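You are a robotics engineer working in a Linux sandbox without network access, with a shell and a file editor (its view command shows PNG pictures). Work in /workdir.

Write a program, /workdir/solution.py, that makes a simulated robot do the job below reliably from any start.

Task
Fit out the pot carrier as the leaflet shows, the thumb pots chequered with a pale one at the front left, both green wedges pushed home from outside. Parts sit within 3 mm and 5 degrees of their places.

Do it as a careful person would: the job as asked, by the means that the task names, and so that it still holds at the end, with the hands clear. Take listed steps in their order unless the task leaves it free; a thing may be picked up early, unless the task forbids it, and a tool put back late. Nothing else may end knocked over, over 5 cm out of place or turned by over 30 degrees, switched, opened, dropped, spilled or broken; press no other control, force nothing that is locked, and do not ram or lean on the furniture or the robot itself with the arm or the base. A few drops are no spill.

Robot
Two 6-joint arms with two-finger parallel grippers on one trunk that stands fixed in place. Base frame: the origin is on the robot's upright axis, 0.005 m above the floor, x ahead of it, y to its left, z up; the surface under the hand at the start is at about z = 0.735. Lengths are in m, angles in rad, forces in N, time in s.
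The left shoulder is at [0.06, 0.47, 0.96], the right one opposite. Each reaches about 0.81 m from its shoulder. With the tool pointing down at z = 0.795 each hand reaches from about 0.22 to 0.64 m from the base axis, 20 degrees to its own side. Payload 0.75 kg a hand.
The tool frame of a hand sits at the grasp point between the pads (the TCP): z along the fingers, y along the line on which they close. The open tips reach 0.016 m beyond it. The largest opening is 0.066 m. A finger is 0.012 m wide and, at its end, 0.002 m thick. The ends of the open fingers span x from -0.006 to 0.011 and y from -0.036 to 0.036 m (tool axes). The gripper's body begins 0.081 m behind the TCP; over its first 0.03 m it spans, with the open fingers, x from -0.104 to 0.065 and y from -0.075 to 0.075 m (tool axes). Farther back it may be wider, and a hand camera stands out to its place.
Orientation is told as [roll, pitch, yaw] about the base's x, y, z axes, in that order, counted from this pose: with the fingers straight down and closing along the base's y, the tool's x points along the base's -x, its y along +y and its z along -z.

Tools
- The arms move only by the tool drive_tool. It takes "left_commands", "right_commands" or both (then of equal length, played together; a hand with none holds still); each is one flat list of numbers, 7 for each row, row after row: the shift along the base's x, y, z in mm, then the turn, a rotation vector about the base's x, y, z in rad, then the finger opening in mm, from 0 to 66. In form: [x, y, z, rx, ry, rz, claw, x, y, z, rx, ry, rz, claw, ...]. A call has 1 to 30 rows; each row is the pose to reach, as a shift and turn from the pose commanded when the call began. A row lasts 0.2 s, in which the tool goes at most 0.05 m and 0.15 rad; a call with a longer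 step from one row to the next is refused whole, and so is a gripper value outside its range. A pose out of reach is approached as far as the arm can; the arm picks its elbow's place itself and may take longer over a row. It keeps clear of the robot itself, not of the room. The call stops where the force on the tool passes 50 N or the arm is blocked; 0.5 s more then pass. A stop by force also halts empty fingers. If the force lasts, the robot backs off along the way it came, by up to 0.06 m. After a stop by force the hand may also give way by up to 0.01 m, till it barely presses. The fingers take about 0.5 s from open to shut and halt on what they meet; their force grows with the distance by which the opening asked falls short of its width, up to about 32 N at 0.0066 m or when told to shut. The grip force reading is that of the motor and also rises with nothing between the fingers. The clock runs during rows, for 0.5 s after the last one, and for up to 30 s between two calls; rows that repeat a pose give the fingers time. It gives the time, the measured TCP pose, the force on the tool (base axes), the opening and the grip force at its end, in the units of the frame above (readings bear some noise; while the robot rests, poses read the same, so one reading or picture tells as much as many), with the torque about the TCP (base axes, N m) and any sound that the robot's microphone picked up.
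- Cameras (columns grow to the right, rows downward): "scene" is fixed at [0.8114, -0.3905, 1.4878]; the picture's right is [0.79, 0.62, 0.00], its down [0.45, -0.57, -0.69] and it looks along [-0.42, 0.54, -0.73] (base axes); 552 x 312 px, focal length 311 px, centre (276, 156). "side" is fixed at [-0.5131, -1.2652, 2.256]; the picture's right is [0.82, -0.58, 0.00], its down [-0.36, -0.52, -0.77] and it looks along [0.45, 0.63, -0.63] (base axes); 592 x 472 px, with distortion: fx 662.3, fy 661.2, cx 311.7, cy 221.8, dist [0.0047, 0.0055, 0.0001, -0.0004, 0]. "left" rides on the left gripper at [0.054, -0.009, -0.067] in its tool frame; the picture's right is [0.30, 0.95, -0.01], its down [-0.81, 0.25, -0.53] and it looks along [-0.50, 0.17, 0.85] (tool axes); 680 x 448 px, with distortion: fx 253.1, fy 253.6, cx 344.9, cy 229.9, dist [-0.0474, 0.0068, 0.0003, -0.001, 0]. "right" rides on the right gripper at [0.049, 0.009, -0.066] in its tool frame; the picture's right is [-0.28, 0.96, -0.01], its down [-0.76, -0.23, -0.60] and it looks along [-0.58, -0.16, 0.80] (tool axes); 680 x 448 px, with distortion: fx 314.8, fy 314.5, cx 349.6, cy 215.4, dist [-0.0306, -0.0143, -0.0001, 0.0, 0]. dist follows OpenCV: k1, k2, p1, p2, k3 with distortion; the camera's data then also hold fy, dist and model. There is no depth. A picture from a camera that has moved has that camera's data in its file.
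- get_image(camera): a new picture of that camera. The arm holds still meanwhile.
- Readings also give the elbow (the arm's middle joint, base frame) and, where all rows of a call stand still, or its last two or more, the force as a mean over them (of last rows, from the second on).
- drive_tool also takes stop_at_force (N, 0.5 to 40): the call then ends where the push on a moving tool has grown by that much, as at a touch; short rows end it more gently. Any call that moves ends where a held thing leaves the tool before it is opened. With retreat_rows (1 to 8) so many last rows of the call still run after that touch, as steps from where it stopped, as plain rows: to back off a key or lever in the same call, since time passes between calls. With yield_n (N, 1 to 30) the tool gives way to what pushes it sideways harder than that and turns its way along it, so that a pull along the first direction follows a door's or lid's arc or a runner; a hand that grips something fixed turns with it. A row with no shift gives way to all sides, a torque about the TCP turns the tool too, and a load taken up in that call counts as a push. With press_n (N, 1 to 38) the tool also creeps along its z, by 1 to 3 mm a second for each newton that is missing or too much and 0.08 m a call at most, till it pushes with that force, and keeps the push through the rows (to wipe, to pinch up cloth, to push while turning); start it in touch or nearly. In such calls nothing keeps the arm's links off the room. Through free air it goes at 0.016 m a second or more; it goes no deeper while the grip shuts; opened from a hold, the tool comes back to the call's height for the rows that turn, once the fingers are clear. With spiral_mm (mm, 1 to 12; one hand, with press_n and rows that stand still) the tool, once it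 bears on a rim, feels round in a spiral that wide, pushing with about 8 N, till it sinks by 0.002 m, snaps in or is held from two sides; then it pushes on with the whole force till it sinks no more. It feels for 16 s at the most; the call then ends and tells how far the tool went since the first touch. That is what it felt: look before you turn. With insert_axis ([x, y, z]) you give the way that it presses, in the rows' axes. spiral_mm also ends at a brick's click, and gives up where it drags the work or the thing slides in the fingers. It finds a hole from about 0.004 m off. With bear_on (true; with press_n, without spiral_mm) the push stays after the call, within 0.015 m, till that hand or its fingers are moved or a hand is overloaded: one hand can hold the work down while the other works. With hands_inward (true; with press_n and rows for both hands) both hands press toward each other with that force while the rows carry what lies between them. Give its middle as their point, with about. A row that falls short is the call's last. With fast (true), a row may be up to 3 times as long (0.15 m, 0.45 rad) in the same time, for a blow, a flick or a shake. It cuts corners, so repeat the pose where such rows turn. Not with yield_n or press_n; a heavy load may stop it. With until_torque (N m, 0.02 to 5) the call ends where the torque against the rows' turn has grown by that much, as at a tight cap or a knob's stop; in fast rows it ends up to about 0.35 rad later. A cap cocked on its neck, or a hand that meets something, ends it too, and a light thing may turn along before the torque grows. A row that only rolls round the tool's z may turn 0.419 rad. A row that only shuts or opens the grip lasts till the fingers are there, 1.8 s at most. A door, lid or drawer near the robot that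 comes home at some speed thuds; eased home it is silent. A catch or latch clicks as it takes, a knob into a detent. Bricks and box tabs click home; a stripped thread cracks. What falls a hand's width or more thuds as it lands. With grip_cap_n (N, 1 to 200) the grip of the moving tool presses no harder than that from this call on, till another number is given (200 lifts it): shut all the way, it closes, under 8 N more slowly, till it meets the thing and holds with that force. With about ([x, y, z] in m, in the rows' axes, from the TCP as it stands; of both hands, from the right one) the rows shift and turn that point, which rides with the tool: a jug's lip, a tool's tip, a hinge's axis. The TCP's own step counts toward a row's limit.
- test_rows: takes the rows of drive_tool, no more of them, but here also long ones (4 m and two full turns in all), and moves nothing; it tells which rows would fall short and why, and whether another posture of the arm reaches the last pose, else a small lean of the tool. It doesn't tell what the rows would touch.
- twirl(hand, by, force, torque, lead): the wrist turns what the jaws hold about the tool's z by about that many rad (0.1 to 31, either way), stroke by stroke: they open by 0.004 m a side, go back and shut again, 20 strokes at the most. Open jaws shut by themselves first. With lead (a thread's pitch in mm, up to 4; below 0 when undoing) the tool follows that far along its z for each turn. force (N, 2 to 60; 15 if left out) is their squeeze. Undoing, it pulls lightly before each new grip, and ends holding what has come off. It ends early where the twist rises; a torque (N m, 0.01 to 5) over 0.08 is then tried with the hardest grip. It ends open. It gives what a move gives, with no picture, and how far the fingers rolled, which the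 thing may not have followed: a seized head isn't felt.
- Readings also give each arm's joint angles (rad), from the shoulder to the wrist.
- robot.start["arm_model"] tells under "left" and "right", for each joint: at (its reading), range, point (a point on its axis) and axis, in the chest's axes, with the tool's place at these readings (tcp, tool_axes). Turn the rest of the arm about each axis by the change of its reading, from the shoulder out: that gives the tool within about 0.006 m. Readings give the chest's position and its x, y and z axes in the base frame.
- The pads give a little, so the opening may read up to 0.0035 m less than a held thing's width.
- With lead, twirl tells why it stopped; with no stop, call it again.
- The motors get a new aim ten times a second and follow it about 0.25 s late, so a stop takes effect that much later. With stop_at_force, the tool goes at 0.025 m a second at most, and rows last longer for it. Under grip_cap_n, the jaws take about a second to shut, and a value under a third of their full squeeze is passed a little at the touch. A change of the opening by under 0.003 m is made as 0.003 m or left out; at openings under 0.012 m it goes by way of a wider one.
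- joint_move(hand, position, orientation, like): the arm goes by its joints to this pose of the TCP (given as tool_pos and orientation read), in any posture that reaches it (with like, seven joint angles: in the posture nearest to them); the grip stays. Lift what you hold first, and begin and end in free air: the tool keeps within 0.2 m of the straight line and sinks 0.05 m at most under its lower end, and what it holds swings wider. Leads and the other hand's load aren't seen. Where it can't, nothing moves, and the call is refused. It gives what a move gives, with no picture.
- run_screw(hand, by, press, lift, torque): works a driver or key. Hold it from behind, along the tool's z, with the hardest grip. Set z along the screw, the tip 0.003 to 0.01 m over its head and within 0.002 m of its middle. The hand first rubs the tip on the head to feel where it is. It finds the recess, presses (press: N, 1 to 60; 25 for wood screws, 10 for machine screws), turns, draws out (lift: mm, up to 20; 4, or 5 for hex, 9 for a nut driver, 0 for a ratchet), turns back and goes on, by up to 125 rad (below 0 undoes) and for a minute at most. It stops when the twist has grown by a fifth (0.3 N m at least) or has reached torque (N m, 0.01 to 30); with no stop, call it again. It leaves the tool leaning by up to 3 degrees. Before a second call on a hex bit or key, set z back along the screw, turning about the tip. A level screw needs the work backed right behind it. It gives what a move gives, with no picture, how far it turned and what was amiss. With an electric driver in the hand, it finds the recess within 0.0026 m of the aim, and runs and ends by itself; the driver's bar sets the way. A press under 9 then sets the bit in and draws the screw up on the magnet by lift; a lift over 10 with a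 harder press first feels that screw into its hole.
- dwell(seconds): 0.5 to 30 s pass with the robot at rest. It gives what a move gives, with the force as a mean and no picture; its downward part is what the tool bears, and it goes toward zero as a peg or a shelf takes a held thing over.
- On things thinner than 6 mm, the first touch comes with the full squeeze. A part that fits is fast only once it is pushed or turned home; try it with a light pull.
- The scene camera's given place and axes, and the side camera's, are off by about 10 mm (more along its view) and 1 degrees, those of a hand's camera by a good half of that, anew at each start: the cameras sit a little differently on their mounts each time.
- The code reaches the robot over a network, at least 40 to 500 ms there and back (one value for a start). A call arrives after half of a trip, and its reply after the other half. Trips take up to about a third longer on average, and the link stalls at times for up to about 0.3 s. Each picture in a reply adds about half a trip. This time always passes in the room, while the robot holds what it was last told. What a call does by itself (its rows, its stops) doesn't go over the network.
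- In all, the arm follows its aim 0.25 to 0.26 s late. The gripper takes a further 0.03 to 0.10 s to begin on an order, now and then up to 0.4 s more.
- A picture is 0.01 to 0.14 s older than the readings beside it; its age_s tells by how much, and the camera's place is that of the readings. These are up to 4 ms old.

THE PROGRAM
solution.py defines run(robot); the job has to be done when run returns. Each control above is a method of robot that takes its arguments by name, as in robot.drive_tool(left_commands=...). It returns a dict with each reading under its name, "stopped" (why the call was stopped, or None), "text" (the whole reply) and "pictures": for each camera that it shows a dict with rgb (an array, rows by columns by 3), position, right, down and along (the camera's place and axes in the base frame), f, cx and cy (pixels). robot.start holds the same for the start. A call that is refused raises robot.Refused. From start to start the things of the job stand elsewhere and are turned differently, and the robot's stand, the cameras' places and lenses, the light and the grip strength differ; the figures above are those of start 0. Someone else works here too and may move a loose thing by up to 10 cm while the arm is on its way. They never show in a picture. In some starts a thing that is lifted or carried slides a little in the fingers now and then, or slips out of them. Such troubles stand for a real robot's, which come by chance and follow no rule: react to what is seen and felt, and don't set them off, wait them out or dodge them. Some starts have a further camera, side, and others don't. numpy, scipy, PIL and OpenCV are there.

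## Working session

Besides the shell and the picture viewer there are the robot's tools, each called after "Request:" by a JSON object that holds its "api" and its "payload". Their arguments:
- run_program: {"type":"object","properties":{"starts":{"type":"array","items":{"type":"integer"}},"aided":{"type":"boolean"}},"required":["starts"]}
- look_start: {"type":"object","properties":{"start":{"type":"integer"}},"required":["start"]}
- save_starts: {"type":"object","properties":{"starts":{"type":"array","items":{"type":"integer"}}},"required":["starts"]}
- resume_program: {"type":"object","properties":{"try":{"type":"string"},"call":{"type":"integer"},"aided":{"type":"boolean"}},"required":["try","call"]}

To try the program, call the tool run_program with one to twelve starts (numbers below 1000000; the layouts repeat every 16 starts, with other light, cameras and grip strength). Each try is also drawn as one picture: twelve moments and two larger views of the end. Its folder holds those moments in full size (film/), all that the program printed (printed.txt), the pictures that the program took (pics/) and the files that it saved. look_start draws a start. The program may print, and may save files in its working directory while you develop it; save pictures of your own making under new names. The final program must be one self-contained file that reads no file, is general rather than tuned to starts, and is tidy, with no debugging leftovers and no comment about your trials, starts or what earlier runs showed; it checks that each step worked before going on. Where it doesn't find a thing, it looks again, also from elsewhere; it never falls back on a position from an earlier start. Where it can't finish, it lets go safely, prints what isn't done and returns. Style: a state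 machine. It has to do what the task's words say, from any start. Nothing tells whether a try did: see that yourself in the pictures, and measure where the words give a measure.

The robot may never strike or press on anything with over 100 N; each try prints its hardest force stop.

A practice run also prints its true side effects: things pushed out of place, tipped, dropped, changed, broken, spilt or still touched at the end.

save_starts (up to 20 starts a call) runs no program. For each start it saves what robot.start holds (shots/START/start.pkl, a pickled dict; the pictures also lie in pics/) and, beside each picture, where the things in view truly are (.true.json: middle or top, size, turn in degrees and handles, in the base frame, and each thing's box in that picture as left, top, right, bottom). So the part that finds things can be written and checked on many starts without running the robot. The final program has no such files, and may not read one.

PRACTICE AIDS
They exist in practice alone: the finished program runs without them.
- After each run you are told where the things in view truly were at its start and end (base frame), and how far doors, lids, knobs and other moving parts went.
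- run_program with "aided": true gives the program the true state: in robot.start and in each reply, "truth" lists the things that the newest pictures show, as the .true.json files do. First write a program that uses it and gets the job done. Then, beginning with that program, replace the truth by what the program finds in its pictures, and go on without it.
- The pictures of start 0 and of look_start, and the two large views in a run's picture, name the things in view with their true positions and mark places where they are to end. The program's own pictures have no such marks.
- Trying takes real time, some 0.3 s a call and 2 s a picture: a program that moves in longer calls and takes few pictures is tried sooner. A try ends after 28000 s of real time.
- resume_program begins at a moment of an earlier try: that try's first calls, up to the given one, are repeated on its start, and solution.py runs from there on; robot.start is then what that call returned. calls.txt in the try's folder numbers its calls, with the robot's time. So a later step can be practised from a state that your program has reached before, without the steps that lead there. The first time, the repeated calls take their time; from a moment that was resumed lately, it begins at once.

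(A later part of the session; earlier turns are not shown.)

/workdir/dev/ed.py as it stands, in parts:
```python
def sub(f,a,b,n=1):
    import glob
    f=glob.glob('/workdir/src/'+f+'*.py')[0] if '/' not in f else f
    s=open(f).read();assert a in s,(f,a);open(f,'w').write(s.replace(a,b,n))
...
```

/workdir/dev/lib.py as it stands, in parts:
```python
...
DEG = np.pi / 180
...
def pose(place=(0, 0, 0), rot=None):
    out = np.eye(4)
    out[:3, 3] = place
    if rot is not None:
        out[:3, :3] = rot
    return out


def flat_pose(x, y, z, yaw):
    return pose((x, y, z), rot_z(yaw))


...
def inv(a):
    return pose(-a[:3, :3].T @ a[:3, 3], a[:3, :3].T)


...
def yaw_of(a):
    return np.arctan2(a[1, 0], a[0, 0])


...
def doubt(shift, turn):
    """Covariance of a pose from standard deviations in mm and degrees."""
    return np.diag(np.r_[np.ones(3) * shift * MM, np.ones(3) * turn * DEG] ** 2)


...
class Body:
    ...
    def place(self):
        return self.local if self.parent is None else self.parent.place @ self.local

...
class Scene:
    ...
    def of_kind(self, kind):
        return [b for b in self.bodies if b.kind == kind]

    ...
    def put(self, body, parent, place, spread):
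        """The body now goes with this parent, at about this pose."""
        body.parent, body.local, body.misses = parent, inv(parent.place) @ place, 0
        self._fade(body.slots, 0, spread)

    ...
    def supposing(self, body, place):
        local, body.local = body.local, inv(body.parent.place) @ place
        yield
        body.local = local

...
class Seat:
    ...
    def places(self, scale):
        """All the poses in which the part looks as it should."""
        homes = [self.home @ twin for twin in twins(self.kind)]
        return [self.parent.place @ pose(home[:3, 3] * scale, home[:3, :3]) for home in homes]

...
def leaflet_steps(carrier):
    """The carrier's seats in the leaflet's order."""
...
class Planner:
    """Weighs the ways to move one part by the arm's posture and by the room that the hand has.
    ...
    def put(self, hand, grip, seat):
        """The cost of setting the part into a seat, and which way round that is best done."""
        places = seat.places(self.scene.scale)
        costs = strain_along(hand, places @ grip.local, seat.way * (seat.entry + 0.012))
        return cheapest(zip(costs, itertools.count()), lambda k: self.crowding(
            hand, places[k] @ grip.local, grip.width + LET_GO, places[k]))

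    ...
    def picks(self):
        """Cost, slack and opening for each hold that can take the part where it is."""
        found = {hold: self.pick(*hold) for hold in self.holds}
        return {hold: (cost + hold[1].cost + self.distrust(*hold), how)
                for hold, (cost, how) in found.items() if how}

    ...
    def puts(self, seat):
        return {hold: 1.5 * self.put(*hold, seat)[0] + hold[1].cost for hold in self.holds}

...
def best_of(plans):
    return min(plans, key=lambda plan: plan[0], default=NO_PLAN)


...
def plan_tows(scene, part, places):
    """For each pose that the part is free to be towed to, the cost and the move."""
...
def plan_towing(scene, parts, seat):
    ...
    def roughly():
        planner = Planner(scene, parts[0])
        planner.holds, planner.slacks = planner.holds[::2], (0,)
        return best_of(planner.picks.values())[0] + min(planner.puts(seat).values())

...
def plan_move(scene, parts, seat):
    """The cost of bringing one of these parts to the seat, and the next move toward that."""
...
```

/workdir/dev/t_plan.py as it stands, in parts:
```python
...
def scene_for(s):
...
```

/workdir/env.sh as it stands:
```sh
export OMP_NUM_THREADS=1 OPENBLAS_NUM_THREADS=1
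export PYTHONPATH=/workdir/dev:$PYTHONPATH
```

```bash
cd /workdir && cat dev/t_plan.py dev/hooks.py dev/skip.py dev/tv.py dev/ed.py; wc src/*.py
```

```text
from tr import *
import os
Body.failed_holds=[]
def from_plain(s,d):
    sc=Scene(pickle.load(open(f'/workdir/shots/{s%16}/start.pkl','rb')));sc.scale=d['scale'];sc.table.local=d['table'];g=sc.ground;g.height=d['ground']['height'].astype(float);g.wall=d['ground']['wall'];g.seen_past=d['ground']['seen_past']
    for k,T,par,sh,seat in d['bodies']: b=sc.add(k,T,doubt(1,1),sc.of_kind(par)[0] if sc.of_kind(par) else None);b.shades=sh;b.seat=seat
    for n,h in d['hands'].items(): H=sc.hands[n];H.errors=h['errors'];H.gap=h['gap'];H.camera.local=h['mount'];H.table_hue=h['hue'];sc.set_reading(H,h['read'])
    return sc
def scene_for(s):
    if os.path.exists(f'/workdir/scenes/plain{s}.pkl'): return from_plain(s,pickle.load(open(f'/workdir/scenes/plain{s}.pkl','rb')))
    sc=Scene(pickle.load(open(f'/workdir/shots/{s}/start.pkl','rb')))
    if os.path.exists(f'/workdir/scenes/scene{s}.pkl'):
        H=sc.hands;sc=pickle.load(open(f'/workdir/scenes/scene{s}.pkl','rb'));sc.trunk=Shape(TRUNK,pose((0,0,.96)));sc.ground.find_wall()
        for n in H: sc.hands[n].chain=H[n].chain
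        for b in sc.bodies: sc.ground.account_for(sc.shape(b),.02*(b.kind in SLATS))
        return sc
    TL,sc.scale=truth(s);sc.table.local[2,3]=[t for t in TL if t[0]=='carrier'][0][1][2,3]
    for k,T,n in TL:
        if T[2,3]<sc.table_z+.002: T[2,3]=sc.table_z
        sc.add(k,T,doubt(1,1)).shades=[float(n[0]=='p')]
    g=sc.ground;g.wall[3]=-.64;g.height[(g.spots[...,0]>.2)&(g.spots[...,1]<.64)&(g.spots[...,1]>-.3)]=0
    return sc
if __name__=='__main__':
  for s in map(int,sys.argv[1:]):
    sc=scene_for(s);C=sc.of_kind('carrier')[0];t=time.time();o='';sh=[np.median(b.shades) for b in sc.of_kind('pot')];mid=(max(sh)+min(sh))/2
    for seat in leaflet_steps(C):
        parts=[b for b in sc.of_kind(seat.kind) if b.parent is not C and (seat.pale is None or seat.pale==(np.median(b.shades)>mid))]
        o+=' '+seat.kind[:2]+':'
        if not parts: parts=[sc.add(seat.kind,flat_pose(.26,.3,sc.table_z,0),doubt(1,1))];o+='?'
        for k in range(5):
            c,m=plan_move(sc,parts,seat)
            if m is None: o+='NONE(%d)'%len(Planner(sc,parts[0]).picks);sc.put(parts[0],C,seat.places(sc.scale)[0],doubt(1,1));break
            o+='%s%s%.0f/%.0f%s'%('' if m.part in parts else '*',m.hand.name[0].upper(),c,np.arccos(-m.grip.local[2,2])/DEG*(np.sign(m.grip.local[0,2]) if seat.kind=='wedge' else 1),'s%.0f'%abs(m.slack/DEG) if m.slack else '')
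            if m.part.kind in SLATS and m.part.place[1,3]<.41: sc.ground.account_for(sc.shape(m.part),0)
            if m.seat.kind=='carrier': o+=str(((m.seat.places(sc.scale)[0]-C.place)[:2,3]*100).round())
            sc.put(C if m.seat.kind=='carrier' else m.part,m.seat.parent,m.seat.places(sc.scale)[m.twin],doubt(1,1))
            if m.seat is seat: break
            o+='>'
    print('#',s,'%.0fs'%(time.time()-t),o.replace('po:',''),flush=True)


# ---- dev hooks (logging only)
import pickle as _pk2, time as _tm2
_LOG = open('trace.txt', 'w'); _SN = open('snaps.pkl', 'wb'); _F = []
def _say(*a): print(REC.n, *a, file=_LOG, flush=True)
def _wrap(cls, name, before=None, after=None):
    f = getattr(cls, name)
    def g(self, *a, **k):
        if before: before(self, *a, **k)
        r = f(self, *a, **k)
        if after: after(self, r, *a, **k)
        return r
    setattr(cls, name, g)
def _err(part, seat, scale):
    m = pose(part.solid.middle * scale); e = offset(seat.nearest(part.place, scale) @ m, part.place @ m)
    return '[%.1f %.1f %.1f | %.1f %.1f %.1f]' % (*e[:3] / MM, *e[3:] / DEG)
def _after_look(self, p, hand, *focus, wide=False, second=None):
    sc = self.scene; F = _F[0]
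    fit = [b for b in sc.bodies if b.fits and b.fits[0].picture.n >= p.n]
    s = ' '.join('%s%s%s' % (b.kind[:2], '' if b.seen else '!', ','.join('%s%.0f/%d' % (f.picture.hand.name[0] if second else '', 100 * f.share, f.count) for f in b.fits)) for b in fit if b in focus or not b.seen or b.kind == 'stand' and not wide)
    m = F.move
    if m and m.part in focus:
        if F.state in ('approach', 'grip'):
            e = offset(m.grip.tool(m.part.place, m.slack) @ pose(PINCH), m.hand.place @ pose(PINCH)); s += ' tool[%.1f %.1f %.1f | %.1f %.1f %.1f]' % (*e[:3] / MM, *e[3:] / DEG)
        elif m.seat: s += ' ' + _err(m.part, m.seat, sc.scale)
        if m.part.parent is m.hand:
            e = offset(pose(PINCH), m.part.local @ m.grip.local @ pose(PINCH)); s += ' in[%.1f %.1f %.1f | %.1f %.1f %.1f] gap %.1f' % (*e[:3] / MM, *e[3:] / DEG, m.hand.gap / MM)
        if F.carrier in focus: s += ' car %.1f %.1f %.1f' % (*F.carrier.place[:2, 3] / MM, yaw_of(F.carrier.place) / DEG)
    _say('  look', hand.name[0], s)
    for n, h in ((p.n, hand), (p.n + 1, second))[:2 if second else 1]: _pk2.dump(dict(n=n, scale=sc.scale, camera=h.camera.place, hands={h.name: (h.place, h.gap) for h in sc.hands.values()}, table_z=sc.table_z, bodies=[(b.kind, b.place, b in fit and b.seen) for b in sc.bodies]), _SN); _SN.flush()
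_wrap(Arm, 'snap', after=lambda s, p: setattr(p, 'n', REC.n))
_wrap(Eyes, 'look', after=_after_look)
_wrap(Fitter, '__init__', after=lambda s, *a: _F.append(s))
def _state(name):
    def before(s):
        s.state = name; m = s.move
        _say(name.upper().replace('APPROACH', 'PICK'), *([s.seat and s.seat.name, '->', m.seat.name, m.hand.name, 'at', m.part.place[:3, 3].round(3), 'x %.0f tilt %.0f slack %.0f open %.0f' % (m.grip.point[0] / MM, np.arccos(np.clip(-m.grip.local[2, 2], -1, 1)) / DEG, m.slack / DEG, m.opening / MM)] if name == 'approach' else []), 'cpu %.0f' % _tm2.process_time())
        if name in ('choose', 'finish', 'recover'):
            try: _pk2.dump(_plain(s), open('scene%04d.pkl' % REC.n, 'wb'))
            except Exception as e: _say('dump failed', e)
    return before
def _plain(s):
    sc = s.scene; g = sc.ground
    return dict(scale=sc.scale, table=sc.table.local, ground=dict(height=g.height.astype(np.float16), seen_past=g.seen_past, wall=g.wall),
                hands={n: dict(errors=h.errors, read=h.read, gap=h.gap, mount=h.camera.local, hue=h.table_hue) for n, h in sc.hands.items()},
                bodies=[(b.kind, b.place, getattr(b.parent, 'kind', None) or b.parent.name, b.shades, next((t.name for t in s.seats if t.part is b), None)) for b in sc.bodies], done=[t.name for t in s.done])
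for _s in State:
    if hasattr(Fitter, _s.value): _wrap(Fitter, _s.value, before=_state(_s.value))
_wrap(Fitter, 'after_trouble', before=lambda s, st, t: _say('TROUBLE', t))
_wrap(Scene, '_fit_as_moved', after=lambda s, r, b, *a: r and _say('   moved', b.kind[:2], (r.step[:3] / MM).round(1), (r.step[3:6] / DEG).round(1)))
_wrap(Eyes, 'go_see', after=lambda s, r, h, *a, **k: r or _say('NOTE no viewpoint', h.name))
_wrap(Fitter, 'replan_put', before=lambda s, **k: setattr(s, '_was', s.move.seat), after=lambda s, r, **k: s._was is s.move.seat or _say('NOTE aside'))
_wrap(Fitter, 'look_closer', before=lambda s, h, t, *a: _say('NOTE closer', t.name, _err(t.part, t, s.scene.scale)))

# ---- dev: skip seats that fail, to learn about the later steps
_choose = Fitter.choose
def _choose2(s):
    s.troubles = 0
    while True:
        seat = next((t for t in s.seats if t not in s.done), None)
        if seat is None: return _choose(s)
        seat.visits = getattr(seat, 'visits', 0) + 1
        r = _choose(s) if seat.visits < 9 and seat.tries < 6 else State.FINISH
        if r is not State.FINISH: return r
        _say('NOTE skip', seat.name); print('skip', seat.name); s.seats.remove(seat); s.searches = 0
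        if seat.kind == 'handle': return State.FINISH
        COUNTS[seat.kind] = len(s.scene.of_kind(seat.kind))
Fitter.choose = _choose2
# tv.py run start [from to] : compact trace
import sys,re,glob
d=glob.glob(f'/workdir/runs/{int(sys.argv[1]):03d}_start{sys.argv[2]}')[0];a,b=(int(sys.argv[3]),int(sys.argv[4])) if len(sys.argv)>3 else (0,10**6)
last={}
def same(m):
    k=m.group(1);v=[float(x) for x in re.findall(r'-?\d+\.\d',m.group(0))]
    if k in last and max(abs(x-y) for x,y in zip(v,last[k]))<.55: return ''
    last[k]=v;return m.group(0)
for l in open(d+'/trace.txt'):
    n=int(l.split()[0])
    if len(sys.argv)<=3 and not re.search('PICK|TROUBLE|SEARCH|PRESS|REVIEW|FINISH|HAND|NOTE',l): continue
    if not a<=n<=b: continue
    l=re.sub(r'(in)\[.*?\]',same,l);l=re.sub(r'(gap) \S+',same,l);l=re.sub(r'(car) \S+ \S+ \S+',same,l)
    l=re.sub(r'PICK (.*) -> \1',r'PICK \1',l).replace('/420','');l=re.sub(r' ca(,?[lr]?[89]\d(/\d+)?)+ ',' ',l)
    print(re.sub(r' +',' ',re.sub(r'cpu \d+|look|at the |divider','',l)).replace(' 0.',' .').replace('-0.','-.').replace('[0.','[.').replace(' | ','|').strip()[:150])
def sub(f,a,b,n=1):
    import glob
    f=glob.glob('/workdir/src/'+f+'*.py')[0] if '/' not in f else f
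    s=open(f).read();assert a in s,(f,a);open(f,'w').write(s.replace(a,b,n))
def cut(f,a,b,new):
    import glob
    f=glob.glob('/workdir/src/'+f+'*.py')[0] if '/' not in f else f
    s=open(f).read();i=s.index(a);j=s.index(b,i+1) if b else len(s);open(f,'w').write(s[:i]+new+s[j:])
   250   1130   8669 src/a_geom.py
   208   1183   9289 src/b_parts.py
   271   1728  14189 src/c_vision.py
   347   1657  15154 src/d_world.py
   213   1228  11360 src/e_search.py
   132    745   6508 src/e_space.py
   184   1010   8630 src/f_arms.py
   363   2257  17999 src/g_plan.py
   148    751   7015 src/h_eyes.py
   540   2505  24655 src/i_job.py
  2656  14194 123468 total
```

```bash
cd /workdir && . env.sh && cat > /tmp/t4.py <<'E'
from t_plan import *
s=4
sc=scene_for(s);C=sc.of_kind('carrier')[0];sh=[np.median(b.shades) for b in sc.of_kind('pot')];mid=(max(sh)+min(sh))/2
for seat in leaflet_steps(C):
    parts=[b for b in sc.of_kind(seat.kind) if b.parent is not C and (seat.pale is None or seat.pale==(np.median(b.shades)>mid))]
    if seat.name.startswith('pale pot 4'): break
    if seat.kind=='pot':
        for k in range(4):
            c,m=plan_move(sc,parts,seat)
            sc.put(C if m.seat.kind=='carrier' else m.part,m.seat.parent,m.seat.places(sc.scale)[m.twin],doubt(1,1))
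            if m.seat is seat: break
    else: sc.put(parts[0],C,seat.places(sc.scale)[0],doubt(1,1))
print([p.place[:3,3].round(3) for p in parts], C.place[:3,3], yaw_of(C.place)/DEG)
carrier=C
far_end = max((-1, 1), key=lambda end: carrier.place[1, 0] * carrier.place[1, 3] * end)
print(far_end, seat.places(sc.scale)[0][:3,3])
pivot = pose((-0.05 * far_end, 0, 0))
for far in (-0.03, 0, 0.03, 0.06, 0.09):
  for turn in (-16, -8, 0, 8, 16):
    P=carrier.place @ pivot @ flat_pose(far * far_end, 0, 0, turn * DEG) @ inv(pivot)
    o=list(plan_tows(sc,C,[P]))
    with sc.supposing(C,P):
        pl=Planner(sc,parts[0]);print(far,turn,o and round(o[0][0],1),round(best_of(pl.picks.values())[0],1),round(min(pl.puts(seat).values()),1))
E
python3 /tmp/t4.py
```

```text
[array([ 0.62 , -0.016,  0.739])] [0.55530095 0.15351906 0.73906489] -109.0
-1 [0.55437515 0.05964587 0.74653446]
-0.03 -16 7.5 8.1 inf
-0.03 -8 6.4 8.1 inf
-0.03 0 5.5 8.1 inf
-0.03 8 5.7 8.1 inf
-0.03 16 6.8 8.1 7.9
0 -16 6.5 8.1 inf
0 -8 5.4 8.1 inf
0 0 4.9 8.1 inf
0 8 5.3 8.1 9.3
0 16 6.2 8.1 6.1
0.03 -16 7.0 8.1 inf
0.03 -8 6.2 8.1 inf
0.03 0 6.3 8.1 inf
0.03 8 5.9 8.1 8.3
0.03 16 6.7 8.1 4.8
0.06 -16 10.7 8.1 inf
0.06 -8 9.1 8.1 inf
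0.06 0 8.1 8.1 inf
0.06 8 7.6 8.1 6.3
0.06 16 8.3 8.1 4.5
0.09 -16 13.2 8.1 inf
0.09 -8 11.9 8.1 inf
0.09 0 11.0 8.1 inf
0.09 8 10.5 8.1 5.1
0.09 16 11.0 8.1 4.4
```

```bash
cd /workdir && . env.sh && python3 - <<'E'
from ed import *
sub('g_','''        return best_of(planner.picks.values())[0] + min(planner.puts(seat).values())''','''        return min(best_of(planner.picks.values())[0], 20) + min(planner.puts(seat).values())''')
E
python3 dev/build.py && timeout 300 python3 dev/t_plan.py 4 && python3 dev/build.py dev/hooks.py dev/skip.py dev/rec.py; cat src/f_arms.py src/h_eyes.py
```

```text
# 4 56s  lo:L3/0s10 sh:L1/10 sh:L5/20 sh:L6/20 si:L0/10 R3/0>L0/20 R4/20>L1/20 R5/20>L1/10 *L23/0[-0.  3.]>R17/50s10>L5/30 L6/20 R4/0>L1/0 R6/0>L4/20 R7/20>L4/30 ha:L1/10 we:L2/10 we:?L9/-40


# ---------------------------------------------------------------- moving the arms

OPEN = 0.066
OVER_ALL = 0.18
SWING = np.array([0.007, 0, 0.008, 0.008, 0, 0.012])
MOST_LAG = np.array([0.04, 0.06, 0.06, 0.2, 0.08, 0.2])


class Trouble(Exception):
    """A step didn't work out."""


class Arm:
    """Drives one hand. Poses are true ones, unless they are called readings or aims."""

    def __init__(self, robot, scene, hand):
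        self.robot, self.scene, self.hand, self.chain = robot, scene, hand, hand.chain
        self.aim, self.claw, self.lag, self.fell_short = hand.read, OPEN, np.zeros(6), False
        self.rest = pose(self.chain.shoulder * (1, 0.85, 1) + (0.24, 0, 0.08), DOWN)

    def send(self, aims, **options):
        """Plays the aims row by row; False if the arm was stopped."""
        while aims:
            aims = self.rows_through(aims)
            batch, aims = aims[:30], aims[30:]
            rows = [[*(aim[:3, 3] - self.aim[:3, 3]) / MM,
                     *rot_log(aim[:3, :3] @ self.aim[:3, :3].T), self.claw / MM] for aim in batch]
            options[self.hand.name + "_commands"] = np.ravel(rows).tolist()
            reply = self.robot.drive_tool(**options)
            for name, hand in self.scene.hands.items():
                hand.gap = reply[name + "_finger_gap"]
                self.scene.set_reading(hand, read_pose(reply, name))
            self.fell_short = reply["stopped"] or "out of reach" in reply["text"]
            self.aim = self.hand.read if self.fell_short else batch[-1]
            if reply["stopped"]:
                return False
        return True

    def rows_through(self, aims):
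        """The aims, with more put between them where a step is too long for one row."""
        rows = []
        for a, b in zip([self.aim] + aims, aims):
            way = offset(a, b)
            count = int(max(np.linalg.norm(way[:3]) / 0.048, np.linalg.norm(way[3:]) / 0.145)) + 1
            rows += [between(a, b, (k + 1) / count) for k in range(count)]
        return rows

    def play(self, q):
        """How far each joint's aim must lead it before friction lets it move."""
        reach = np.hypot(*(self.chain.tool(q)[:2, 3] - self.chain.shoulder[:2]))
        return np.array([2.3, 1 + 27 * reach, 4, 1.2, 2, 2]) / 1000

    def aim_for(self, q, push):
        return self.chain.drawn_in(self.chain.tool(q + self.lag + self.play(q) * push), 0.603)

    def learn_lag(self, wanted, gain):
        if not self.fell_short:
            self.lag = np.clip(self.lag + gain * (wanted - self.hand.q), -MOST_LAG, MOST_LAG)

    def follow(self, readings, touching=False, **options):
        """Goes through the readings, with each joint's aim led by its play and its lag."""
        path = np.array([self.hand.q] + [self.chain.joints(r) for r in readings])
        steps = np.diff(path, axis=0)
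        pushes = np.clip(np.r_[steps[:1], steps] / 0.002, -1, 1)
        aims = [self.aim_for(q, push) for q, push in zip(path, pushes)]
        if not self.send(aims, **options):
            return False
        if not touching:
            self.learn_lag(path[-1], 0.8 if np.abs(steps).sum() > 0.3 else 0.4)
        return True

    def glide(self, goal, step=0.012, **options):
        """Goes straight to a pose."""
        return self.follow(self.line(self.hand.place, goal, step) or [self.hand.read], **options)

    def hop(self, goal):
        """Comes down onto a pose with every joint arriving from the same side as ever.

        Friction then leaves much the same error each time, which the lag makes up for.
        """
        hand, heights = self.hand, np.array([13, 13, 13, 13, 13, 10, 7, 3, 0]) * MM
        path = np.array([self.chain.joints(hand.reading_for(shifted(goal, UP * height)))
                         for height in heights])
        down = np.clip((path[-1] - path[0]) / 0.002, -1, 1) * (0, 1, 1, 0, 1, 0)
        path[2:] += np.outer(heights[2:] / heights[0], SWING)
        if not self.send([self.aim_for(q, down if k > 3 else -down) for k, q in enumerate(path)]):
            raise Trouble(f"the {hand.name} arm was stopped on its way down")
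        miss = np.linalg.norm((goal - hand.place)[:3, 3])
        self.learn_lag(path[-1], np.interp(miss / MM, (1.5, 4), (0.35, 0.9)))

    def dip(self, depth):
        """Goes on straight down after a hop, with the waist eased so that friction holds it."""
        arm = self.hand.read[:3, 3] - self.chain.shoulder
        ease = np.cross(UP, arm) * 0.6 * self.play(self.hand.q)[0]
        if not self.send([shifted(self.aim, ease - UP * depth * share) for share in (0.6, 1)]):
            raise Trouble(f"the {self.hand.name} arm was stopped on its way down")

    def shapes(self, tool):
        held = self.scene.held_by(self.hand)
        load = [self.scene.shape(held, tool @ held.local)] if held else []
        return self.chain.shapes(tool, max(self.hand.gap, self.claw)) + load

    def _way_to(self, goal):
        """Readings along the lowest way that is free: up, across by the joints, and down."""
        scene, hand, chain = self.scene, self.hand, self.chain
        things, arm = scene.shapes([scene.held_by(hand)]), scene.other_hand(hand).shapes()
        ends = [hand.place, goal]

        def room(tool):
            shapes = self.shapes(tool)
            return min(room_for(scene, shapes, things, 0.03), clearance(shapes, arm, 0.045) / 1.5)

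        def wanted(tool):
            ways = [np.linalg.norm((tool - end)[:2, 3]) + 0.1 * np.linalg.norm(offset(tool, end)[3:])
                    for end in ends]
            return min(0.03, *(0.7 * r + 0.3 * way for r, way in zip(rooms, ways)))

        rooms = [room(end) for end in ends]
        far = np.linalg.norm((goal - hand.place)[:2, 3]) > 0.07
        least = max(self.above(end)[2, 3] for end in ends) if far else min(goal[2, 3], hand.place[2, 3])
        pulls = [(self.rest - end)[:3, 3] * (0.4, 0.4, 0) for end in ends]
        heights = least + np.array([0, 0.03, 0.06, 0.11, 0.17, 0.24])
        for care, drawn, height in itertools.product((1, 0.5), np.ndindex(2, 2), heights):
            tops = [shifted(end, UP * max(0, height - end[2, 3]) + pull * share)
                    for end, pull, share in zip(ends, pulls, drawn)]
            a, b = (chain.joints(chain.within_reach(hand.reading_for(top), 0.595)) for top in tops)
            count = int(np.abs((b - a) * (2, 2, 2, 1, 1, 1)).max() / 0.12) + 1
            way = (self.line(ends[0], tops[0], 0.03)
                   + [chain.tool(q) for q in np.linspace(a, b, count + 1)[1:]]
                   + self.line(tops[1], ends[1], 0.03))
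            if all(room(tool) >= care * wanted(tool) - 0.002 for tool in map(hand.true_pose, way)):
                return way
        return None

    def line(self, start, goal, step):
        way = offset(start, goal)
        count = int(np.ceil((np.linalg.norm(way[:3]) + 0.15 * np.linalg.norm(way[3:])) / step - 1e-6))
        return [self.chain.within_reach(self.hand.reading_for(between(start, goal, (k + 1) / count)))
                for k in range(count)]

    def travel(self, goal):
        """Goes through free air; False if no way is free."""
        way = self._way_to(goal)
        if way and not self.follow(way):
            raise Trouble(f"the {self.hand.name} arm was stopped on its way")
        return way is not None

    def reach(self, goal):
        if not self.travel(goal):
            raise Trouble(f"the {self.hand.name} arm has no free way")

    def above(self, tool):
        """The pose over this one at which the hand and its load are higher than any part."""
        lowest = min(shape.corners()[:, 2].min() for shape in self.shapes(tool))
        lift = max(0, self.scene.table_z + OVER_ALL - lowest)
        return self.chain.within_reach(shifted(tool, UP * lift), 0.585)

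    def rise(self):
        top = self.above(self.hand.place)
        if top[2, 3] > self.hand.place[2, 3] + 0.015:
            self.glide(top, 0.03)

    def go_above(self, goal):
        self.reach(self.above(goal))

    def park(self):
        if np.linalg.norm(offset(self.hand.place, self.rest)) > 0.1:
            self.reach(self.rest)

    def open_aloft(self, opening):
        """Has the fingers go to this opening during the next move, once they are in free air."""
        if opening > self.claw:
            self.rise()
        self.claw = opening

    def set_claw(self, opening):
        self.claw = opening
        self.send([self.aim] * 4)

    def snap(self):
        name = self.hand.name
        return self.scene.take_in(self.hand, self.robot.get_image(camera=name)["pictures"][name])


# ---------------------------------------------------------------- looking

def about_pinch(part, spread):
    """A covariance that is given at the finger ends, told in the held part's own axes."""
    carry = adjoint(inv(part.local) @ AT_PINCH)
    return carry @ spread @ carry.T


SEATED_PLAY = {"long divider": doubt((0.7, 0.4, 1.5), (0.5, 0.7, 0.2)),
               "short divider": doubt((0.7, 0.4, 1.5), (0.5, 1.3, 0.4)),
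               "sign": doubt((0.7, 0.4, 2), (0.7, 1, 0.7)),
               "pot": doubt((3, 3, 0.7), (0.7, 0.7, 4)),
               "handle": doubt((0.7, 0.7, 1.5), (1.5, 0.6, 0.2)),
               "wedge": doubt((3, 0.7, 1), (2, 2, 3))}


def jolt(body):
    """How far a body may have moved since it was last seen, given what holds it."""
    if isinstance(body.parent, Hand):
        return about_pinch(body, doubt((3, 0.05, 3), (0.1, 4, 0.1)) if body.kind in SLATS
                           else doubt((3, 0.3, 3), (2, 4, 2)))
    if body.kind == "carrier":
        return doubt((3, 3, 0.05), (0.02, 0.02, 1.2))
    if body.parent.kind != "table":
        return SEATED_PLAY[body.kind]
    return in_own_axes(doubt((5, 5, 0.3), (0.5, 0.5, min(8, 0.25 / body.solid.radius))), body.place)


class Eyes:
    """Takes the hand cameras to where they can see, and keeps the scene up to date."""

    SPOTS = {"left": ((0.33, 0.18), (0.5, 0.1), (0.58, 0.25), (0.66, 0.44), (0.5, 0.5), (0.31, 0.48)),
             "right": ((0.33, -0.12), (0.55, -0.12), (0.52, 0.12), (0.35, 0.1))}

    def __init__(self, scene, arms):
        self.scene, self.arms = scene, arms
        self.random = np.random.default_rng(0)

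    def look(self, hand, *focus, wide=False, second=None):
        """Takes a picture and fits the bodies in focus; if wide, all the others nearby too.

        A second hand adds its picture of the same moment.
        """
        scene, pictures = self.scene, [self.arms[h].snap() for h in (hand, second) if h]
        bases = [body.parent for body in focus if body.parent in scene.bodies]
        focus = list(dict.fromkeys([*bases, *focus]))
        near = [body for body in scene.bodies if wide and body not in focus
                and np.linalg.norm((body.place - pictures[0].camera)[:3, 3]) < 0.42]
        for body in scene.bodies:
            body.fits = []
        for body in sorted(focus + near, key=lambda body: body.kind != "carrier"):
            body.seen = scene.see(pictures, body, jolt(body) if body in focus else None)
            if body.seen is False:
                body.seen = scene.see(pictures, body, jolt(body) * (6 if body in focus else 1))
            if body.seen:
                body.misses = 0
            elif sum(fit.count for fit in body.fits) > 80:
                body.misses += 1
        if wide:
            self.map_ground(pictures)
        return pictures[0]

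    def map_ground(self, pictures):
        for picture in pictures:
            self.scene.ground.take_in(picture, self.scene.table_z)
        for body in self.scene.bodies:
            if not isinstance(body.parent, Hand):
                self.scene.ground.account_for(self.scene.shape(body), RACK * (body.kind in SLATS))

    def go_see(self, hand, points, distance, slant, **wishes):
        """Takes a hand to a viewpoint; False if there is none within its reach."""
        arm = self.arms[hand]
        if not self.scene.held_by(hand):
            arm.open_aloft(OPEN)
        tool = viewpoint(self.scene, arm, points, distance, slant, **wishes)
        return tool is not None and arm.travel(tool)

    def make_room(self, hand):
        """Sends the other hand out of the way."""
        self.arms[self.scene.other_hand(hand)].park()

    def scan(self, hand, spots):
        """Pictures of the table round each spot, from changing sides."""
        pictures, sides = [], []
        self.make_room(hand)
        for x, y in spots:
            middle = np.array([x, y, self.scene.table_z + 0.02])
            points = middle + np.array(list(itertools.product((-0.07, 0, 0.07), (-0.1, 0, 0.1), (0,))))
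            if self.go_see(hand, points, 0.33, 25, floor=0.23, unlike=[middle + s for s in sides[-2:]]):
                pictures.append(self.look(hand, wide=True))
                sides.append(pictures[-1].camera[:3, 3] - middle)
        return pictures

    def scan_table(self, scatter=0.0):
        return [picture for name, spots in self.SPOTS.items() for picture in self.scan(
            self.scene.hands[name], self.random.normal(spots, scatter))]

    def nearest_hand(self, point):
        return min(self.arms, key=lambda hand: np.linalg.norm(hand.chain.shoulder - point))

    def scan_round(self, point):
        hand, turn = self.nearest_hand(point), self.random.uniform(0, 2 * np.pi)
        return self.scan(hand, [(point + rot_z(turn + k * np.pi / 2)[:, 0] * 0.06)[:2]
                                for k in range(4)])

    def settle(self, pictures):
        """Maps the ground anew from pictures that were taken before the arms' errors were known."""
        scene = self.scene
        scene.ground = Ground(scene.own_width)
        with scene.looking_back():
            for picture in pictures:
                scene.recall(picture)
        self.map_ground(pictures)
        scene.ground.find_wall()

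    def find_missing(self, pictures):
        """Searches the pictures for all the parts that aren't known."""
        scene = self.scene
        with scene.looking_back():
            for kind, count in COUNTS.items():
                if kind == "sign" and not scene.of_kind("stand"):
                    for stand in find_parts(scene, pictures, "sign in stand", 1, [(np.eye(3), np.pi)]):
                        stand.kind = "stand"
                        scene.add(kind, shifted(stand.place, UP * STAND_FLOOR * MM),
                                  doubt((0.7, 0.4, 0.4), (1.5, 0.3, 0.5)), stand)
                missing = count - len(scene.of_kind(kind))
                if missing:
                    find_parts(scene, pictures, kind, missing, [(np.eye(3), PERIODS.get(kind, np.pi))])
        self.map_ground([])

    def go_see_part(self, hand, part, place, distance, slant, **wishes):
        outline = self.scene.shape(part, place).outline()
        outline = outline[outline[:, 2] >= np.median(outline[:, 2])]
        return self.go_see(hand, outline[::max(1, len(outline) // 24)], distance, slant, but=[part],
                           facing=place[:3, 1] if part.kind in SLATS else None, **wishes)

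    def inspect(self, hand, part, views, also=()):
        """Looks at a part from that many sides; whether it showed."""
        eyes, shown = [], 0
        for _ in range(views + 1):
            distance = 0.15 + 0.6 * part.solid.radius
            if shown < views and self.go_see_part(hand, part, part.place, distance, 35, unlike=eyes):
                picture = self.look(hand, part, *also, wide=True)
                eyes.append(picture.camera[:3, 3])
                shown += bool(part.seen)
        return shown > 0
```

Request:
{"api": "run_program", "payload": {"starts": [40,41,42,43,45,46,47,49], "aided": true}}

```text
start 40: the program ran to its end; ended at 1565 s after 926 calls; force stops 0; side effects: none; picture: runs/018_start40/film.png
truly, at the start (base frame, m): pot carrier middle [0.469, 0.159, 0.818], turned -103.0 degrees; long divider middle [0.439, 0.376, 0.761], turned -1.0 degrees; black sign middle [0.275, 0.447, 0.773], turned -91.0 degrees; short divider middle [0.297, 0.511, 0.757], turned -79.0 degrees; short divider middle [0.581, 0.536, 0.757], turned 153.0 degrees; short divider middle [0.559, 0.459, 0.757], turned 91.0 degrees; pale thumb pot middle [0.311, -0.073, 0.776], turned 138.0 degrees; dark thumb pot middle [0.627, -0.067, 0.776], turned -65.0 degrees; dark thumb pot middle [0.378, -0.032, 0.776], turned -77.0 degrees; pale thumb pot middle [0.46, -0.138, 0.776], turned 109.0 degrees; pale thumb pot middle [0.461, -0.05, 0.776], turned -115.0 degrees; dark thumb pot middle [0.394, -0.147, 0.776], turned -89.0 degrees; dark thumb pot middle [0.558, -0.171, 0.776], turned 4.0 degrees; pale thumb pot middle [0.274, -0.139, 0.776], turned -104.0 degrees; carrier handle middle [0.364, 0.185, 0.748], turned -104.0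 degrees; locking wedge middle [0.303, 0.294, 0.747], turned 153.0 degrees
truly, at the end (base frame, m): pot carrier middle [0.472, 0.15, 0.818], turned -101.0 degrees; long divider middle [0.477, 0.149, 0.765], turned -101.0 degrees; black sign middle [0.41, 0.162, 0.777], turned -101.0 degrees; short divider middle [0.489, 0.207, 0.765], turned 169.0 degrees; short divider middle [0.465, 0.089, 0.765], turned -11.0 degrees; short divider middle [0.476, 0.149, 0.765], turned -11.0 degrees; pale thumb pot middle [0.465, 0.243, 0.783], turned -101.0 degrees; dark thumb pot middle [0.43, 0.066, 0.783], turned -101.0 degrees; dark thumb pot middle [0.453, 0.183, 0.783], turned -101.0 degrees; pale thumb pot middle [0.442, 0.125, 0.783], turned 78.0 degrees; pale thumb pot middle [0.489, 0.053, 0.783], turned 78.0 degrees; dark thumb pot middle [0.525, 0.231, 0.783], turned 79.0 degrees; dark thumb pot middle [0.501, 0.112, 0.783], turned 79.0 degrees; pale thumb pot middle [0.511, 0.173, 0.783], turned 79.0 degrees; carrier handle middle [0.477, 0.15, 0.87], turned 79.0 degrees; locking wedge middle [0.451, 0.021, 0.88], turned 79.0 degrees
enter: the long divider has slid in the fingers
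grip: the pot has moved
approach: the pot is no longer where it was
The pot carrier is fitted out.
calls 926 wall 1830 robot 1662 cpu 154

start 41: the program ran to its end; ended at 2225 s after 1267 calls; force stops 0; side effects: none; picture: runs/018_start41/film.png
truly, at the start (base frame, m): pot carrier middle [0.506, 0.103, 0.815], turned -89.0 degrees; long divider middle [0.646, 0.45, 0.756], turned 76.0 degrees; black sign middle [0.346, 0.428, 0.772], turned -95.0 degrees; short divider middle [0.612, 0.252, 0.756], turned -77.0 degrees; short divider middle [0.442, 0.471, 0.756], turned -112.0 degrees; short divider middle [0.524, 0.422, 0.756], turned 94.0 degrees; pale thumb pot middle [0.343, -0.118, 0.774], turned -105.0 degrees; dark thumb pot middle [0.641, -0.016, 0.774], turned -103.0 degrees; dark thumb pot middle [0.414, -0.083, 0.774], turned -118.0 degrees; pale thumb pot middle [0.402, -0.174, 0.774], turned 76.0 degrees; pale thumb pot middle [0.523, -0.07, 0.774], turned 43.0 degrees; dark thumb pot middle [0.51, -0.147, 0.774], turned -85.0 degrees; dark thumb pot middle [0.312, 0.011, 0.774], turned -149.0 degrees; pale thumb pot middle [0.631, -0.136, 0.774], turned -109.0 degrees; carrier handle middle [0.405, 0.149, 0.748], turned 88.0 degrees; locking wedge middle [0.347, 0.279, 0.746], turned 111.0 degrees
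truly, at the end (base frame, m): pot carrier middle [0.509, 0.098, 0.815], turned -87.0 degrees; long divider middle [0.513, 0.098, 0.763], turned -87.0 degrees; black sign middle [0.447, 0.096, 0.775], turned -87.0 degrees; short divider middle [0.511, 0.156, 0.763], turned 3.0 degrees; short divider middle [0.513, 0.098, 0.763], turned 3.0 degrees; short divider middle [0.515, 0.041, 0.763], turned 3.0 degrees; pale thumb pot middle [0.481, 0.182, 0.781], turned 92.0 degrees; dark thumb pot middle [0.487, 0.011, 0.781], turned -87.0 degrees; dark thumb pot middle [0.484, 0.125, 0.781], turned -87.0 degrees; pale thumb pot middle [0.487, 0.067, 0.781], turned -87.0 degrees; pale thumb pot middle [0.523, -0.07, 0.774], turned 43.0 degrees; dark thumb pot middle [0.542, 0.072, 0.781], turned -88.0 degrees; dark thumb pot middle [0.539, 0.186, 0.781], turned 92.0 degrees; pale thumb pot middle [0.546, 0.013, 0.781], turned -88.0 degrees; carrier handle middle [0.513, 0.099, 0.863], turned 93.0 degrees; locking wedge middle [0.519, -0.026, 0.873], turned 92.0 degrees
skip pale pot 2 at the back
The pot carrier is fitted out.
calls 1267 wall 2477 robot 2278 cpu 190

start 42: the program ran to its end; ended at 1695 s after 936 calls; force stops 0; side effects: none; picture: runs/018_start42/film.png
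truly, at the start (base frame, m): pot carrier middle [0.489, 0.146, 0.826], turned -85.0 degrees; long divider middle [0.425, 0.364, 0.768], turned 2.0 degrees; black sign middle [0.258, 0.428, 0.78], turned -88.0 degrees; short divider middle [0.429, 0.487, 0.764], turned -81.0 degrees; short divider middle [0.29, 0.561, 0.764], turned 34.0 degrees; short divider middle [0.539, 0.303, 0.764], turned 175.0 degrees; pale thumb pot middle [0.446, -0.215, 0.783], turned -73.0 degrees; dark thumb pot middle [0.319, -0.152, 0.783], turned -69.0 degrees; dark thumb pot middle [0.524, -0.035, 0.783], turned 6.0 degrees; pale thumb pot middle [0.345, -0.087, 0.783], turned -131.0 degrees; pale thumb pot middle [0.445, -0.073, 0.783], turned -69.0 degrees; dark thumb pot middle [0.274, -0.075, 0.783], turned -99.0 degrees; dark thumb pot middle [0.407, -0.137, 0.783], turned -125.0 degrees; pale thumb pot middle [0.634, -0.118, 0.783], turned -45.0 degrees; carrier handle middle [0.323, 0.157, 0.755], turned -86.0 degrees; locking wedge middle [0.264, 0.176, 0.753], turned -121.0 degrees
truly, at the end (base frame, m): pot carrier middle [0.491, 0.143, 0.826], turned -85.0 degrees; long divider middle [0.495, 0.143, 0.772], turned -85.0 degrees; black sign middle [0.426, 0.136, 0.784], turned -85.0 degrees; short divider middle [0.496, 0.143, 0.772], turned 5.0 degrees; short divider middle [0.49, 0.204, 0.772], turned 5.0 degrees; short divider middle [0.5, 0.082, 0.772], turned 5.0 degrees; pale thumb pot middle [0.523, 0.177, 0.791], turned -85.0 degrees; dark thumb pot middle [0.529, 0.115, 0.791], turned -85.0 degrees; dark thumb pot middle [0.473, 0.048, 0.791], turned -85.0 degrees; pale thumb pot middle [0.458, 0.232, 0.791], turned -85.0 degrees; pale thumb pot middle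 [0.469, 0.11, 0.791], turned 95.0 degrees; dark thumb pot middle [0.518, 0.237, 0.791], turned 95.0 degrees; dark thumb pot middle [0.463, 0.171, 0.791], turned 95.0 degrees; pale thumb pot middle [0.534, 0.053, 0.791], turned 95.0 degrees; carrier handle middle [0.495, 0.143, 0.878], turned 95.0 degrees; locking wedge middle [0.508, 0.011, 0.889], turned 95.0 degrees
enter: the short divider won't go in
grip: the pot has moved
enter: the wedge has slid in the fingers
The pot carrier is fitted out.
calls 936 wall 1993 robot 1788 cpu 167

start 43: the program ran to its end; ended at 1547 s after 828 calls; force stops 0; side effects: none; picture: runs/018_start43/film.png
truly, at the start (base frame, m): pot carrier middle [0.474, 0.259, 0.828], turned -79.0 degrees; long divider middle [0.416, 0.452, 0.768], turned 6.0 degrees; black sign middle [0.245, 0.502, 0.781], turned -84.0 degrees; short divider middle [0.411, 0.497, 0.768], turned 6.0 degrees; short divider middle [0.578, 0.322, 0.764], turned 104.0 degrees; short divider middle [0.336, 0.616, 0.764], turned -4.0 degrees; pale thumb pot middle [0.544, 0.064, 0.784], turned -27.0 degrees; dark thumb pot middle [0.574, -0.083, 0.784], turned -61.0 degrees; dark thumb pot middle [0.304, -0.049, 0.784], turned -99.0 degrees; pale thumb pot middle [0.424, -0.129, 0.784], turned 177.0 degrees; pale thumb pot middle [0.471, 0.058, 0.784], turned -67.0 degrees; dark thumb pot middle [0.289, 0.102, 0.784], turned -88.0 degrees; dark thumb pot middle [0.39, -0.006, 0.784], turned -63.0 degrees; pale thumb pot middle [0.465, -0.032, 0.784], turned 68.0 degrees; carrier handle middle [0.352, 0.249, 0.755], turned -87.0 degrees; locking wedge middle [0.288, 0.216, 0.754], turned -165.0 degrees
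truly, at the end (base frame, m): pot carrier middle [0.47, 0.268, 0.828], turned -81.0 degrees; long divider middle [0.474, 0.268, 0.772], turned -81.0 degrees; black sign middle [0.405, 0.257, 0.785], turned -81.0 degrees; short divider middle [0.475, 0.268, 0.772], turned 9.0 degrees; short divider middle [0.485, 0.207, 0.772], turned -171.0 degrees; short divider middle [0.464, 0.329, 0.772], turned 9.0 degrees; pale thumb pot middle [0.521, 0.181, 0.792], turned -81.0 degrees; dark thumb pot middle [0.458, 0.172, 0.792], turned -81.0 degrees; dark thumb pot middle [0.49, 0.365, 0.792], turned 100.0 degrees; pale thumb pot middle [0.449, 0.233, 0.792], turned -80.0 degrees; pale thumb pot middle [0.428, 0.354, 0.792], turned -80.0 degrees; dark thumb pot middle [0.438, 0.294, 0.792], turned -81.0 degrees; dark thumb pot middle [0.51, 0.243, 0.792], turned -80.0 degrees; pale thumb pot middle [0.5, 0.302, 0.792], turned 99.0 degrees; carrier handle middle [0.474, 0.268, 0.88], turned -81.0 degrees; locking wedge middle [0.496, 0.135, 0.891], turned 100.0 degrees
feed: the wedge won't go in
The pot carrier is fitted out.
calls 828 wall 1870 robot 1697 cpu 139

start 45: the program ran to its end; ended at 1691 s after 818 calls; force stops 0; side effects: none; picture: runs/018_start45/film.png
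truly, at the start (base frame, m): pot carrier middle [0.442, 0.177, 0.823], turned -90.0 degrees; long divider middle [0.44, 0.575, 0.761], turned 8.0 degrees; black sign middle [0.273, 0.483, 0.777], turned -94.0 degrees; short divider middle [0.287, 0.319, 0.761], turned -98.0 degrees; short divider middle [0.577, 0.341, 0.761], turned 107.0 degrees; short divider middle [0.442, 0.538, 0.765], turned -4.0 degrees; pale thumb pot middle [0.326, -0.1, 0.78], turned -6.0 degrees; dark thumb pot middle [0.265, -0.158, 0.78], turned -100.0 degrees; dark thumb pot middle [0.286, -0.044, 0.78], turned -75.0 degrees; pale thumb pot middle [0.356, -0.017, 0.78], turned -100.0 degrees; pale thumb pot middle [0.441, -0.055, 0.78], turned 15.0 degrees; dark thumb pot middle [0.569, 0.013, 0.78], turned -118.0 degrees; dark thumb pot middle [0.54, -0.133, 0.78], turned -80.0 degrees; pale thumb pot middle [0.515, -0.065, 0.78], turned -78.0 degrees; carrier handle middle [0.328, 0.212, 0.752], turned -93.0 degrees; locking wedge middle [0.269, 0.219, 0.751], turned -120.0 degrees
truly, at the end (base frame, m): pot carrier middle [0.439, 0.175, 0.823], turned -90.0 degrees; long divider middle [0.444, 0.175, 0.769], turned -90.0 degrees; black sign middle [0.375, 0.175, 0.781], turned 90.0 degrees; short divider middle [0.444, 0.236, 0.769], turned 0.0 degrees; short divider middle [0.443, 0.114, 0.769], turned 180.0 degrees; short divider middle [0.444, 0.175, 0.769], turned 0.0 degrees; pale thumb pot middle [0.475, 0.206, 0.787], turned 90.0 degrees; dark thumb pot middle [0.413, 0.205, 0.787], turned 90.0 degrees; dark thumb pot middle [0.475, 0.266, 0.787], turned 89.0 degrees; pale thumb pot middle [0.414, 0.265, 0.787], turned 90.0 degrees; pale thumb pot middle [0.413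, 0.145, 0.787], turned 90.0 degrees; dark thumb pot middle [0.413, 0.084, 0.787], turned 90.0 degrees; dark thumb pot middle [0.474, 0.145, 0.787], turned -91.0 degrees; pale thumb pot middle [0.474, 0.084, 0.787], turned -90.0 degrees; carrier handle middle [0.443, 0.175, 0.874], turned -90.0 degrees; locking wedge middle [0.443, 0.044, 0.884], turned 89.0 degrees
grip: the pot has moved
approach: the pot is no longer where it was
The pot carrier is fitted out.
calls 818 wall 1922 robot 1738 cpu 148

start 46: the program ran to its end; ended at 1615 s after 915 calls; force stops 0; side effects: none; picture: runs/018_start46/film.png
truly, at the start (base frame, m): pot carrier middle [0.506, 0.183, 0.82], turned -80.0 degrees; long divider middle [0.435, 0.436, 0.762], turned 4.0 degrees; black sign middle [0.267, 0.493, 0.774], turned -86.0 degrees; short divider middle [0.575, 0.439, 0.758], turned 88.0 degrees; short divider middle [0.574, 0.571, 0.758], turned 64.0 degrees; short divider middle [0.374, 0.597, 0.758], turned -126.0 degrees; pale thumb pot middle [0.424, 0.03, 0.777], turned -60.0 degrees; dark thumb pot middle [0.302, 0.068, 0.777], turned 114.0 degrees; dark thumb pot middle [0.647, -0.01, 0.777], turned -95.0 degrees; pale thumb pot middle [0.572, -0.137, 0.777], turned -93.0 degrees; pale thumb pot middle [0.425, -0.076, 0.777], turned -73.0 degrees; dark thumb pot middle [0.491, -0.061, 0.777], turned -109.0 degrees; dark thumb pot middle [0.314, -0.116, 0.777], turned -78.0 degrees; pale thumb pot middle [0.501, 0.0, 0.777], turned -102.0 degrees; carrier handle middle [0.359, 0.226, 0.749], turned -86.0 degrees; locking wedge middle [0.293, 0.253, 0.748], turned -154.0 degrees
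truly, at the end (base frame, m): pot carrier middle [0.494, 0.188, 0.82], turned -82.0 degrees; long divider middle [0.499, 0.188, 0.766], turned -83.0 degrees; black sign middle [0.431, 0.179, 0.778], turned -82.0 degrees; short divider middle [0.491, 0.248, 0.766], turned -172.0 degrees; short divider middle [0.499, 0.188, 0.766], turned 8.0 degrees; short divider middle [0.507, 0.128, 0.766], turned -172.0 degrees; pale thumb pot middle [0.457, 0.275, 0.784], turned 98.0 degrees; dark thumb pot middle [0.466, 0.213, 0.784], turned 98.0 degrees; dark thumb pot middle [0.48, 0.095, 0.784], turned -82.0 degrees; pale thumb pot middle [0.541, 0.103, 0.784], turned -82.0 degrees; pale thumb pot middle [0.527, 0.222, 0.784], turned 97.0 degrees; dark thumb pot middle [0.533, 0.164, 0.784], turned -82.0 degrees; dark thumb pot middle [0.517, 0.283, 0.784], turned 98.0 degrees; pale thumb pot middle [0.473, 0.155, 0.784], turned -82.0 degrees; carrier handle middle [0.498, 0.188, 0.871], turned -82.0 degrees; locking wedge middle [0.516, 0.058, 0.881], turned 98.0 degrees
grip: the short divider has moved
grip: the short divider has moved
grip: the fingers don't get round the pot
approach: the left arm has no free way
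feed: the wedge won't go in
feed: the wedge won't go in
The pot carrier is fitted out.
calls 915 wall 1939 robot 1746 cpu 163

start 47: the program ran to its end; ended at 1390 s after 893 calls; force stops 0; side effects: none; picture: runs/018_start47/film.png
truly, at the start (base frame, m): pot carrier middle [0.452, 0.135, 0.816], turned -94.0 degrees; long divider middle [0.574, 0.419, 0.757], turned -110.0 degrees; black sign middle [0.305, 0.464, 0.773], turned -96.0 degrees; short divider middle [0.566, 0.122, 0.757], turned -93.0 degrees; short divider middle [0.266, 0.255, 0.757], turned -100.0 degrees; short divider middle [0.352, 0.571, 0.757], turned 128.0 degrees; pale thumb pot middle [0.261, -0.087, 0.775], turned -114.0 degrees; dark thumb pot middle [0.422, -0.135, 0.775], turned -149.0 degrees; dark thumb pot middle [0.398, -0.075, 0.775], turned -152.0 degrees; pale thumb pot middle [0.336, -0.154, 0.775], turned -95.0 degrees; pale thumb pot middle [0.474, -0.054, 0.775], turned -111.0 degrees; dark thumb pot middle [0.245, 0.005, 0.775], turned -96.0 degrees; dark thumb pot middle [0.533, -0.159, 0.775], turned -87.0 degrees; pale thumb pot middle [0.589, -0.079, 0.775], turned 64.0 degrees; carrier handle middle [0.338, 0.17, 0.749], turned -94.0 degrees; locking wedge middle [0.299, 0.19, 0.747], turned -74.0 degrees
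truly, at the end (base frame, m): pot carrier middle [0.45, 0.131, 0.816], turned -93.0 degrees; long divider middle [0.454, 0.13, 0.764], turned 87.0 degrees; black sign middle [0.388, 0.133, 0.776], turned -93.0 degrees; short divider middle [0.451, 0.073, 0.764], turned -3.0 degrees; short divider middle [0.454, 0.13, 0.764], turned -3.0 degrees; short divider middle [0.457, 0.188, 0.764], turned -3.0 degrees; pale thumb pot middle [0.429, 0.218, 0.782], turned 86.0 degrees; dark thumb pot middle [0.427, 0.16, 0.782], turned -93.0 degrees; dark thumb pot middle [0.422, 0.046, 0.782], turned 87.0 degrees; pale thumb pot middle [0.485, 0.157, 0.782], turned 88.0 degrees; pale thumb pot middle [0.424, 0.103, 0.782], turned -93.0 degrees; dark thumb pot middle [0.487, 0.215, 0.782], turned 87.0 degrees; dark thumb pot middle [0.482, 0.1, 0.782], turned -94.0 degrees; pale thumb pot middle [0.478, 0.042, 0.782], turned -93.0 degrees; carrier handle middle [0.454, 0.131, 0.865], turned -93.0 degrees; locking wedge middle [0.46, 0.255, 0.874], turned -93.0 degrees
grip: the sign has moved
The pot carrier is fitted out.
calls 893 wall 1736 robot 1550 cpu 155

start 49: the program ran to its end; ended at 1654 s after 988 calls; force stops 0; side effects: none; picture: runs/018_start49/film.png
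truly, at the start (base frame, m): pot carrier middle [0.541, 0.16, 0.811], turned -91.0 degrees; long divider middle [0.548, 0.395, 0.755], turned -5.0 degrees; black sign middle [0.389, 0.477, 0.767], turned -95.0 degrees; short divider middle [0.675, 0.356, 0.751], turned -8.0 degrees; short divider middle [0.759, 0.444, 0.751], turned 170.0 degrees; short divider middle [0.645, 0.495, 0.751], turned -77.0 degrees; pale thumb pot middle [0.542, -0.193, 0.769], turned -88.0 degrees; dark thumb pot middle [0.338, -0.078, 0.769], turned -103.0 degrees; dark thumb pot middle [0.472, -0.163, 0.769], turned -90.0 degrees; pale thumb pot middle [0.476, -0.069, 0.769], turned -109.0 degrees; pale thumb pot middle [0.528, -0.017, 0.769], turned -1.0 degrees; dark thumb pot middle [0.393, 0.0, 0.769], turned 68.0 degrees; dark thumb pot middle [0.591, -0.088, 0.769], turned -96.0 degrees; pale thumb pot middle [0.641, -0.003, 0.769], turned -86.0 degrees; carrier handle middle [0.429, 0.205, 0.742], turned -92.0 degrees; locking wedge middle [0.516, 0.352, 0.741], turned -83.0 degrees
truly, at the end (base frame, m): pot carrier middle [0.563, 0.156, 0.811], turned -96.0 degrees; long divider middle [0.568, 0.155, 0.759], turned -96.0 degrees; black sign middle [0.501, 0.162, 0.771], turned -96.0 degrees; short divider middle [0.568, 0.155, 0.759], turned -6.0 degrees; short divider middle [0.562, 0.097, 0.759], turned 174.0 degrees; short divider middle [0.574, 0.214, 0.759], turned 174.0 degrees; pale thumb pot middle [0.547, 0.247, 0.777], turned 84.0 degrees; dark thumb pot middle [0.54, 0.187, 0.777], turned 84.0 degrees; dark thumb pot middle [0.594, 0.122, 0.777], turned -97.0 degrees; pale thumb pot middle [0.601, 0.182, 0.777], turned -96.0 degrees; pale thumb pot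 middle [0.535, 0.13, 0.777], turned -98.0 degrees; dark thumb pot middle [0.606, 0.241, 0.777], turned -97.0 degrees; dark thumb pot middle [0.53, 0.07, 0.777], turned -97.0 degrees; pale thumb pot middle [0.588, 0.064, 0.777], turned 84.0 degrees; carrier handle middle [0.568, 0.156, 0.861], turned -96.0 degrees; locking wedge middle [0.555, 0.029, 0.871], turned 84.0 degrees
grip: the sign has moved
The pot carrier is fitted out.
calls 988 wall 2003 robot 1820 cpu 150
```

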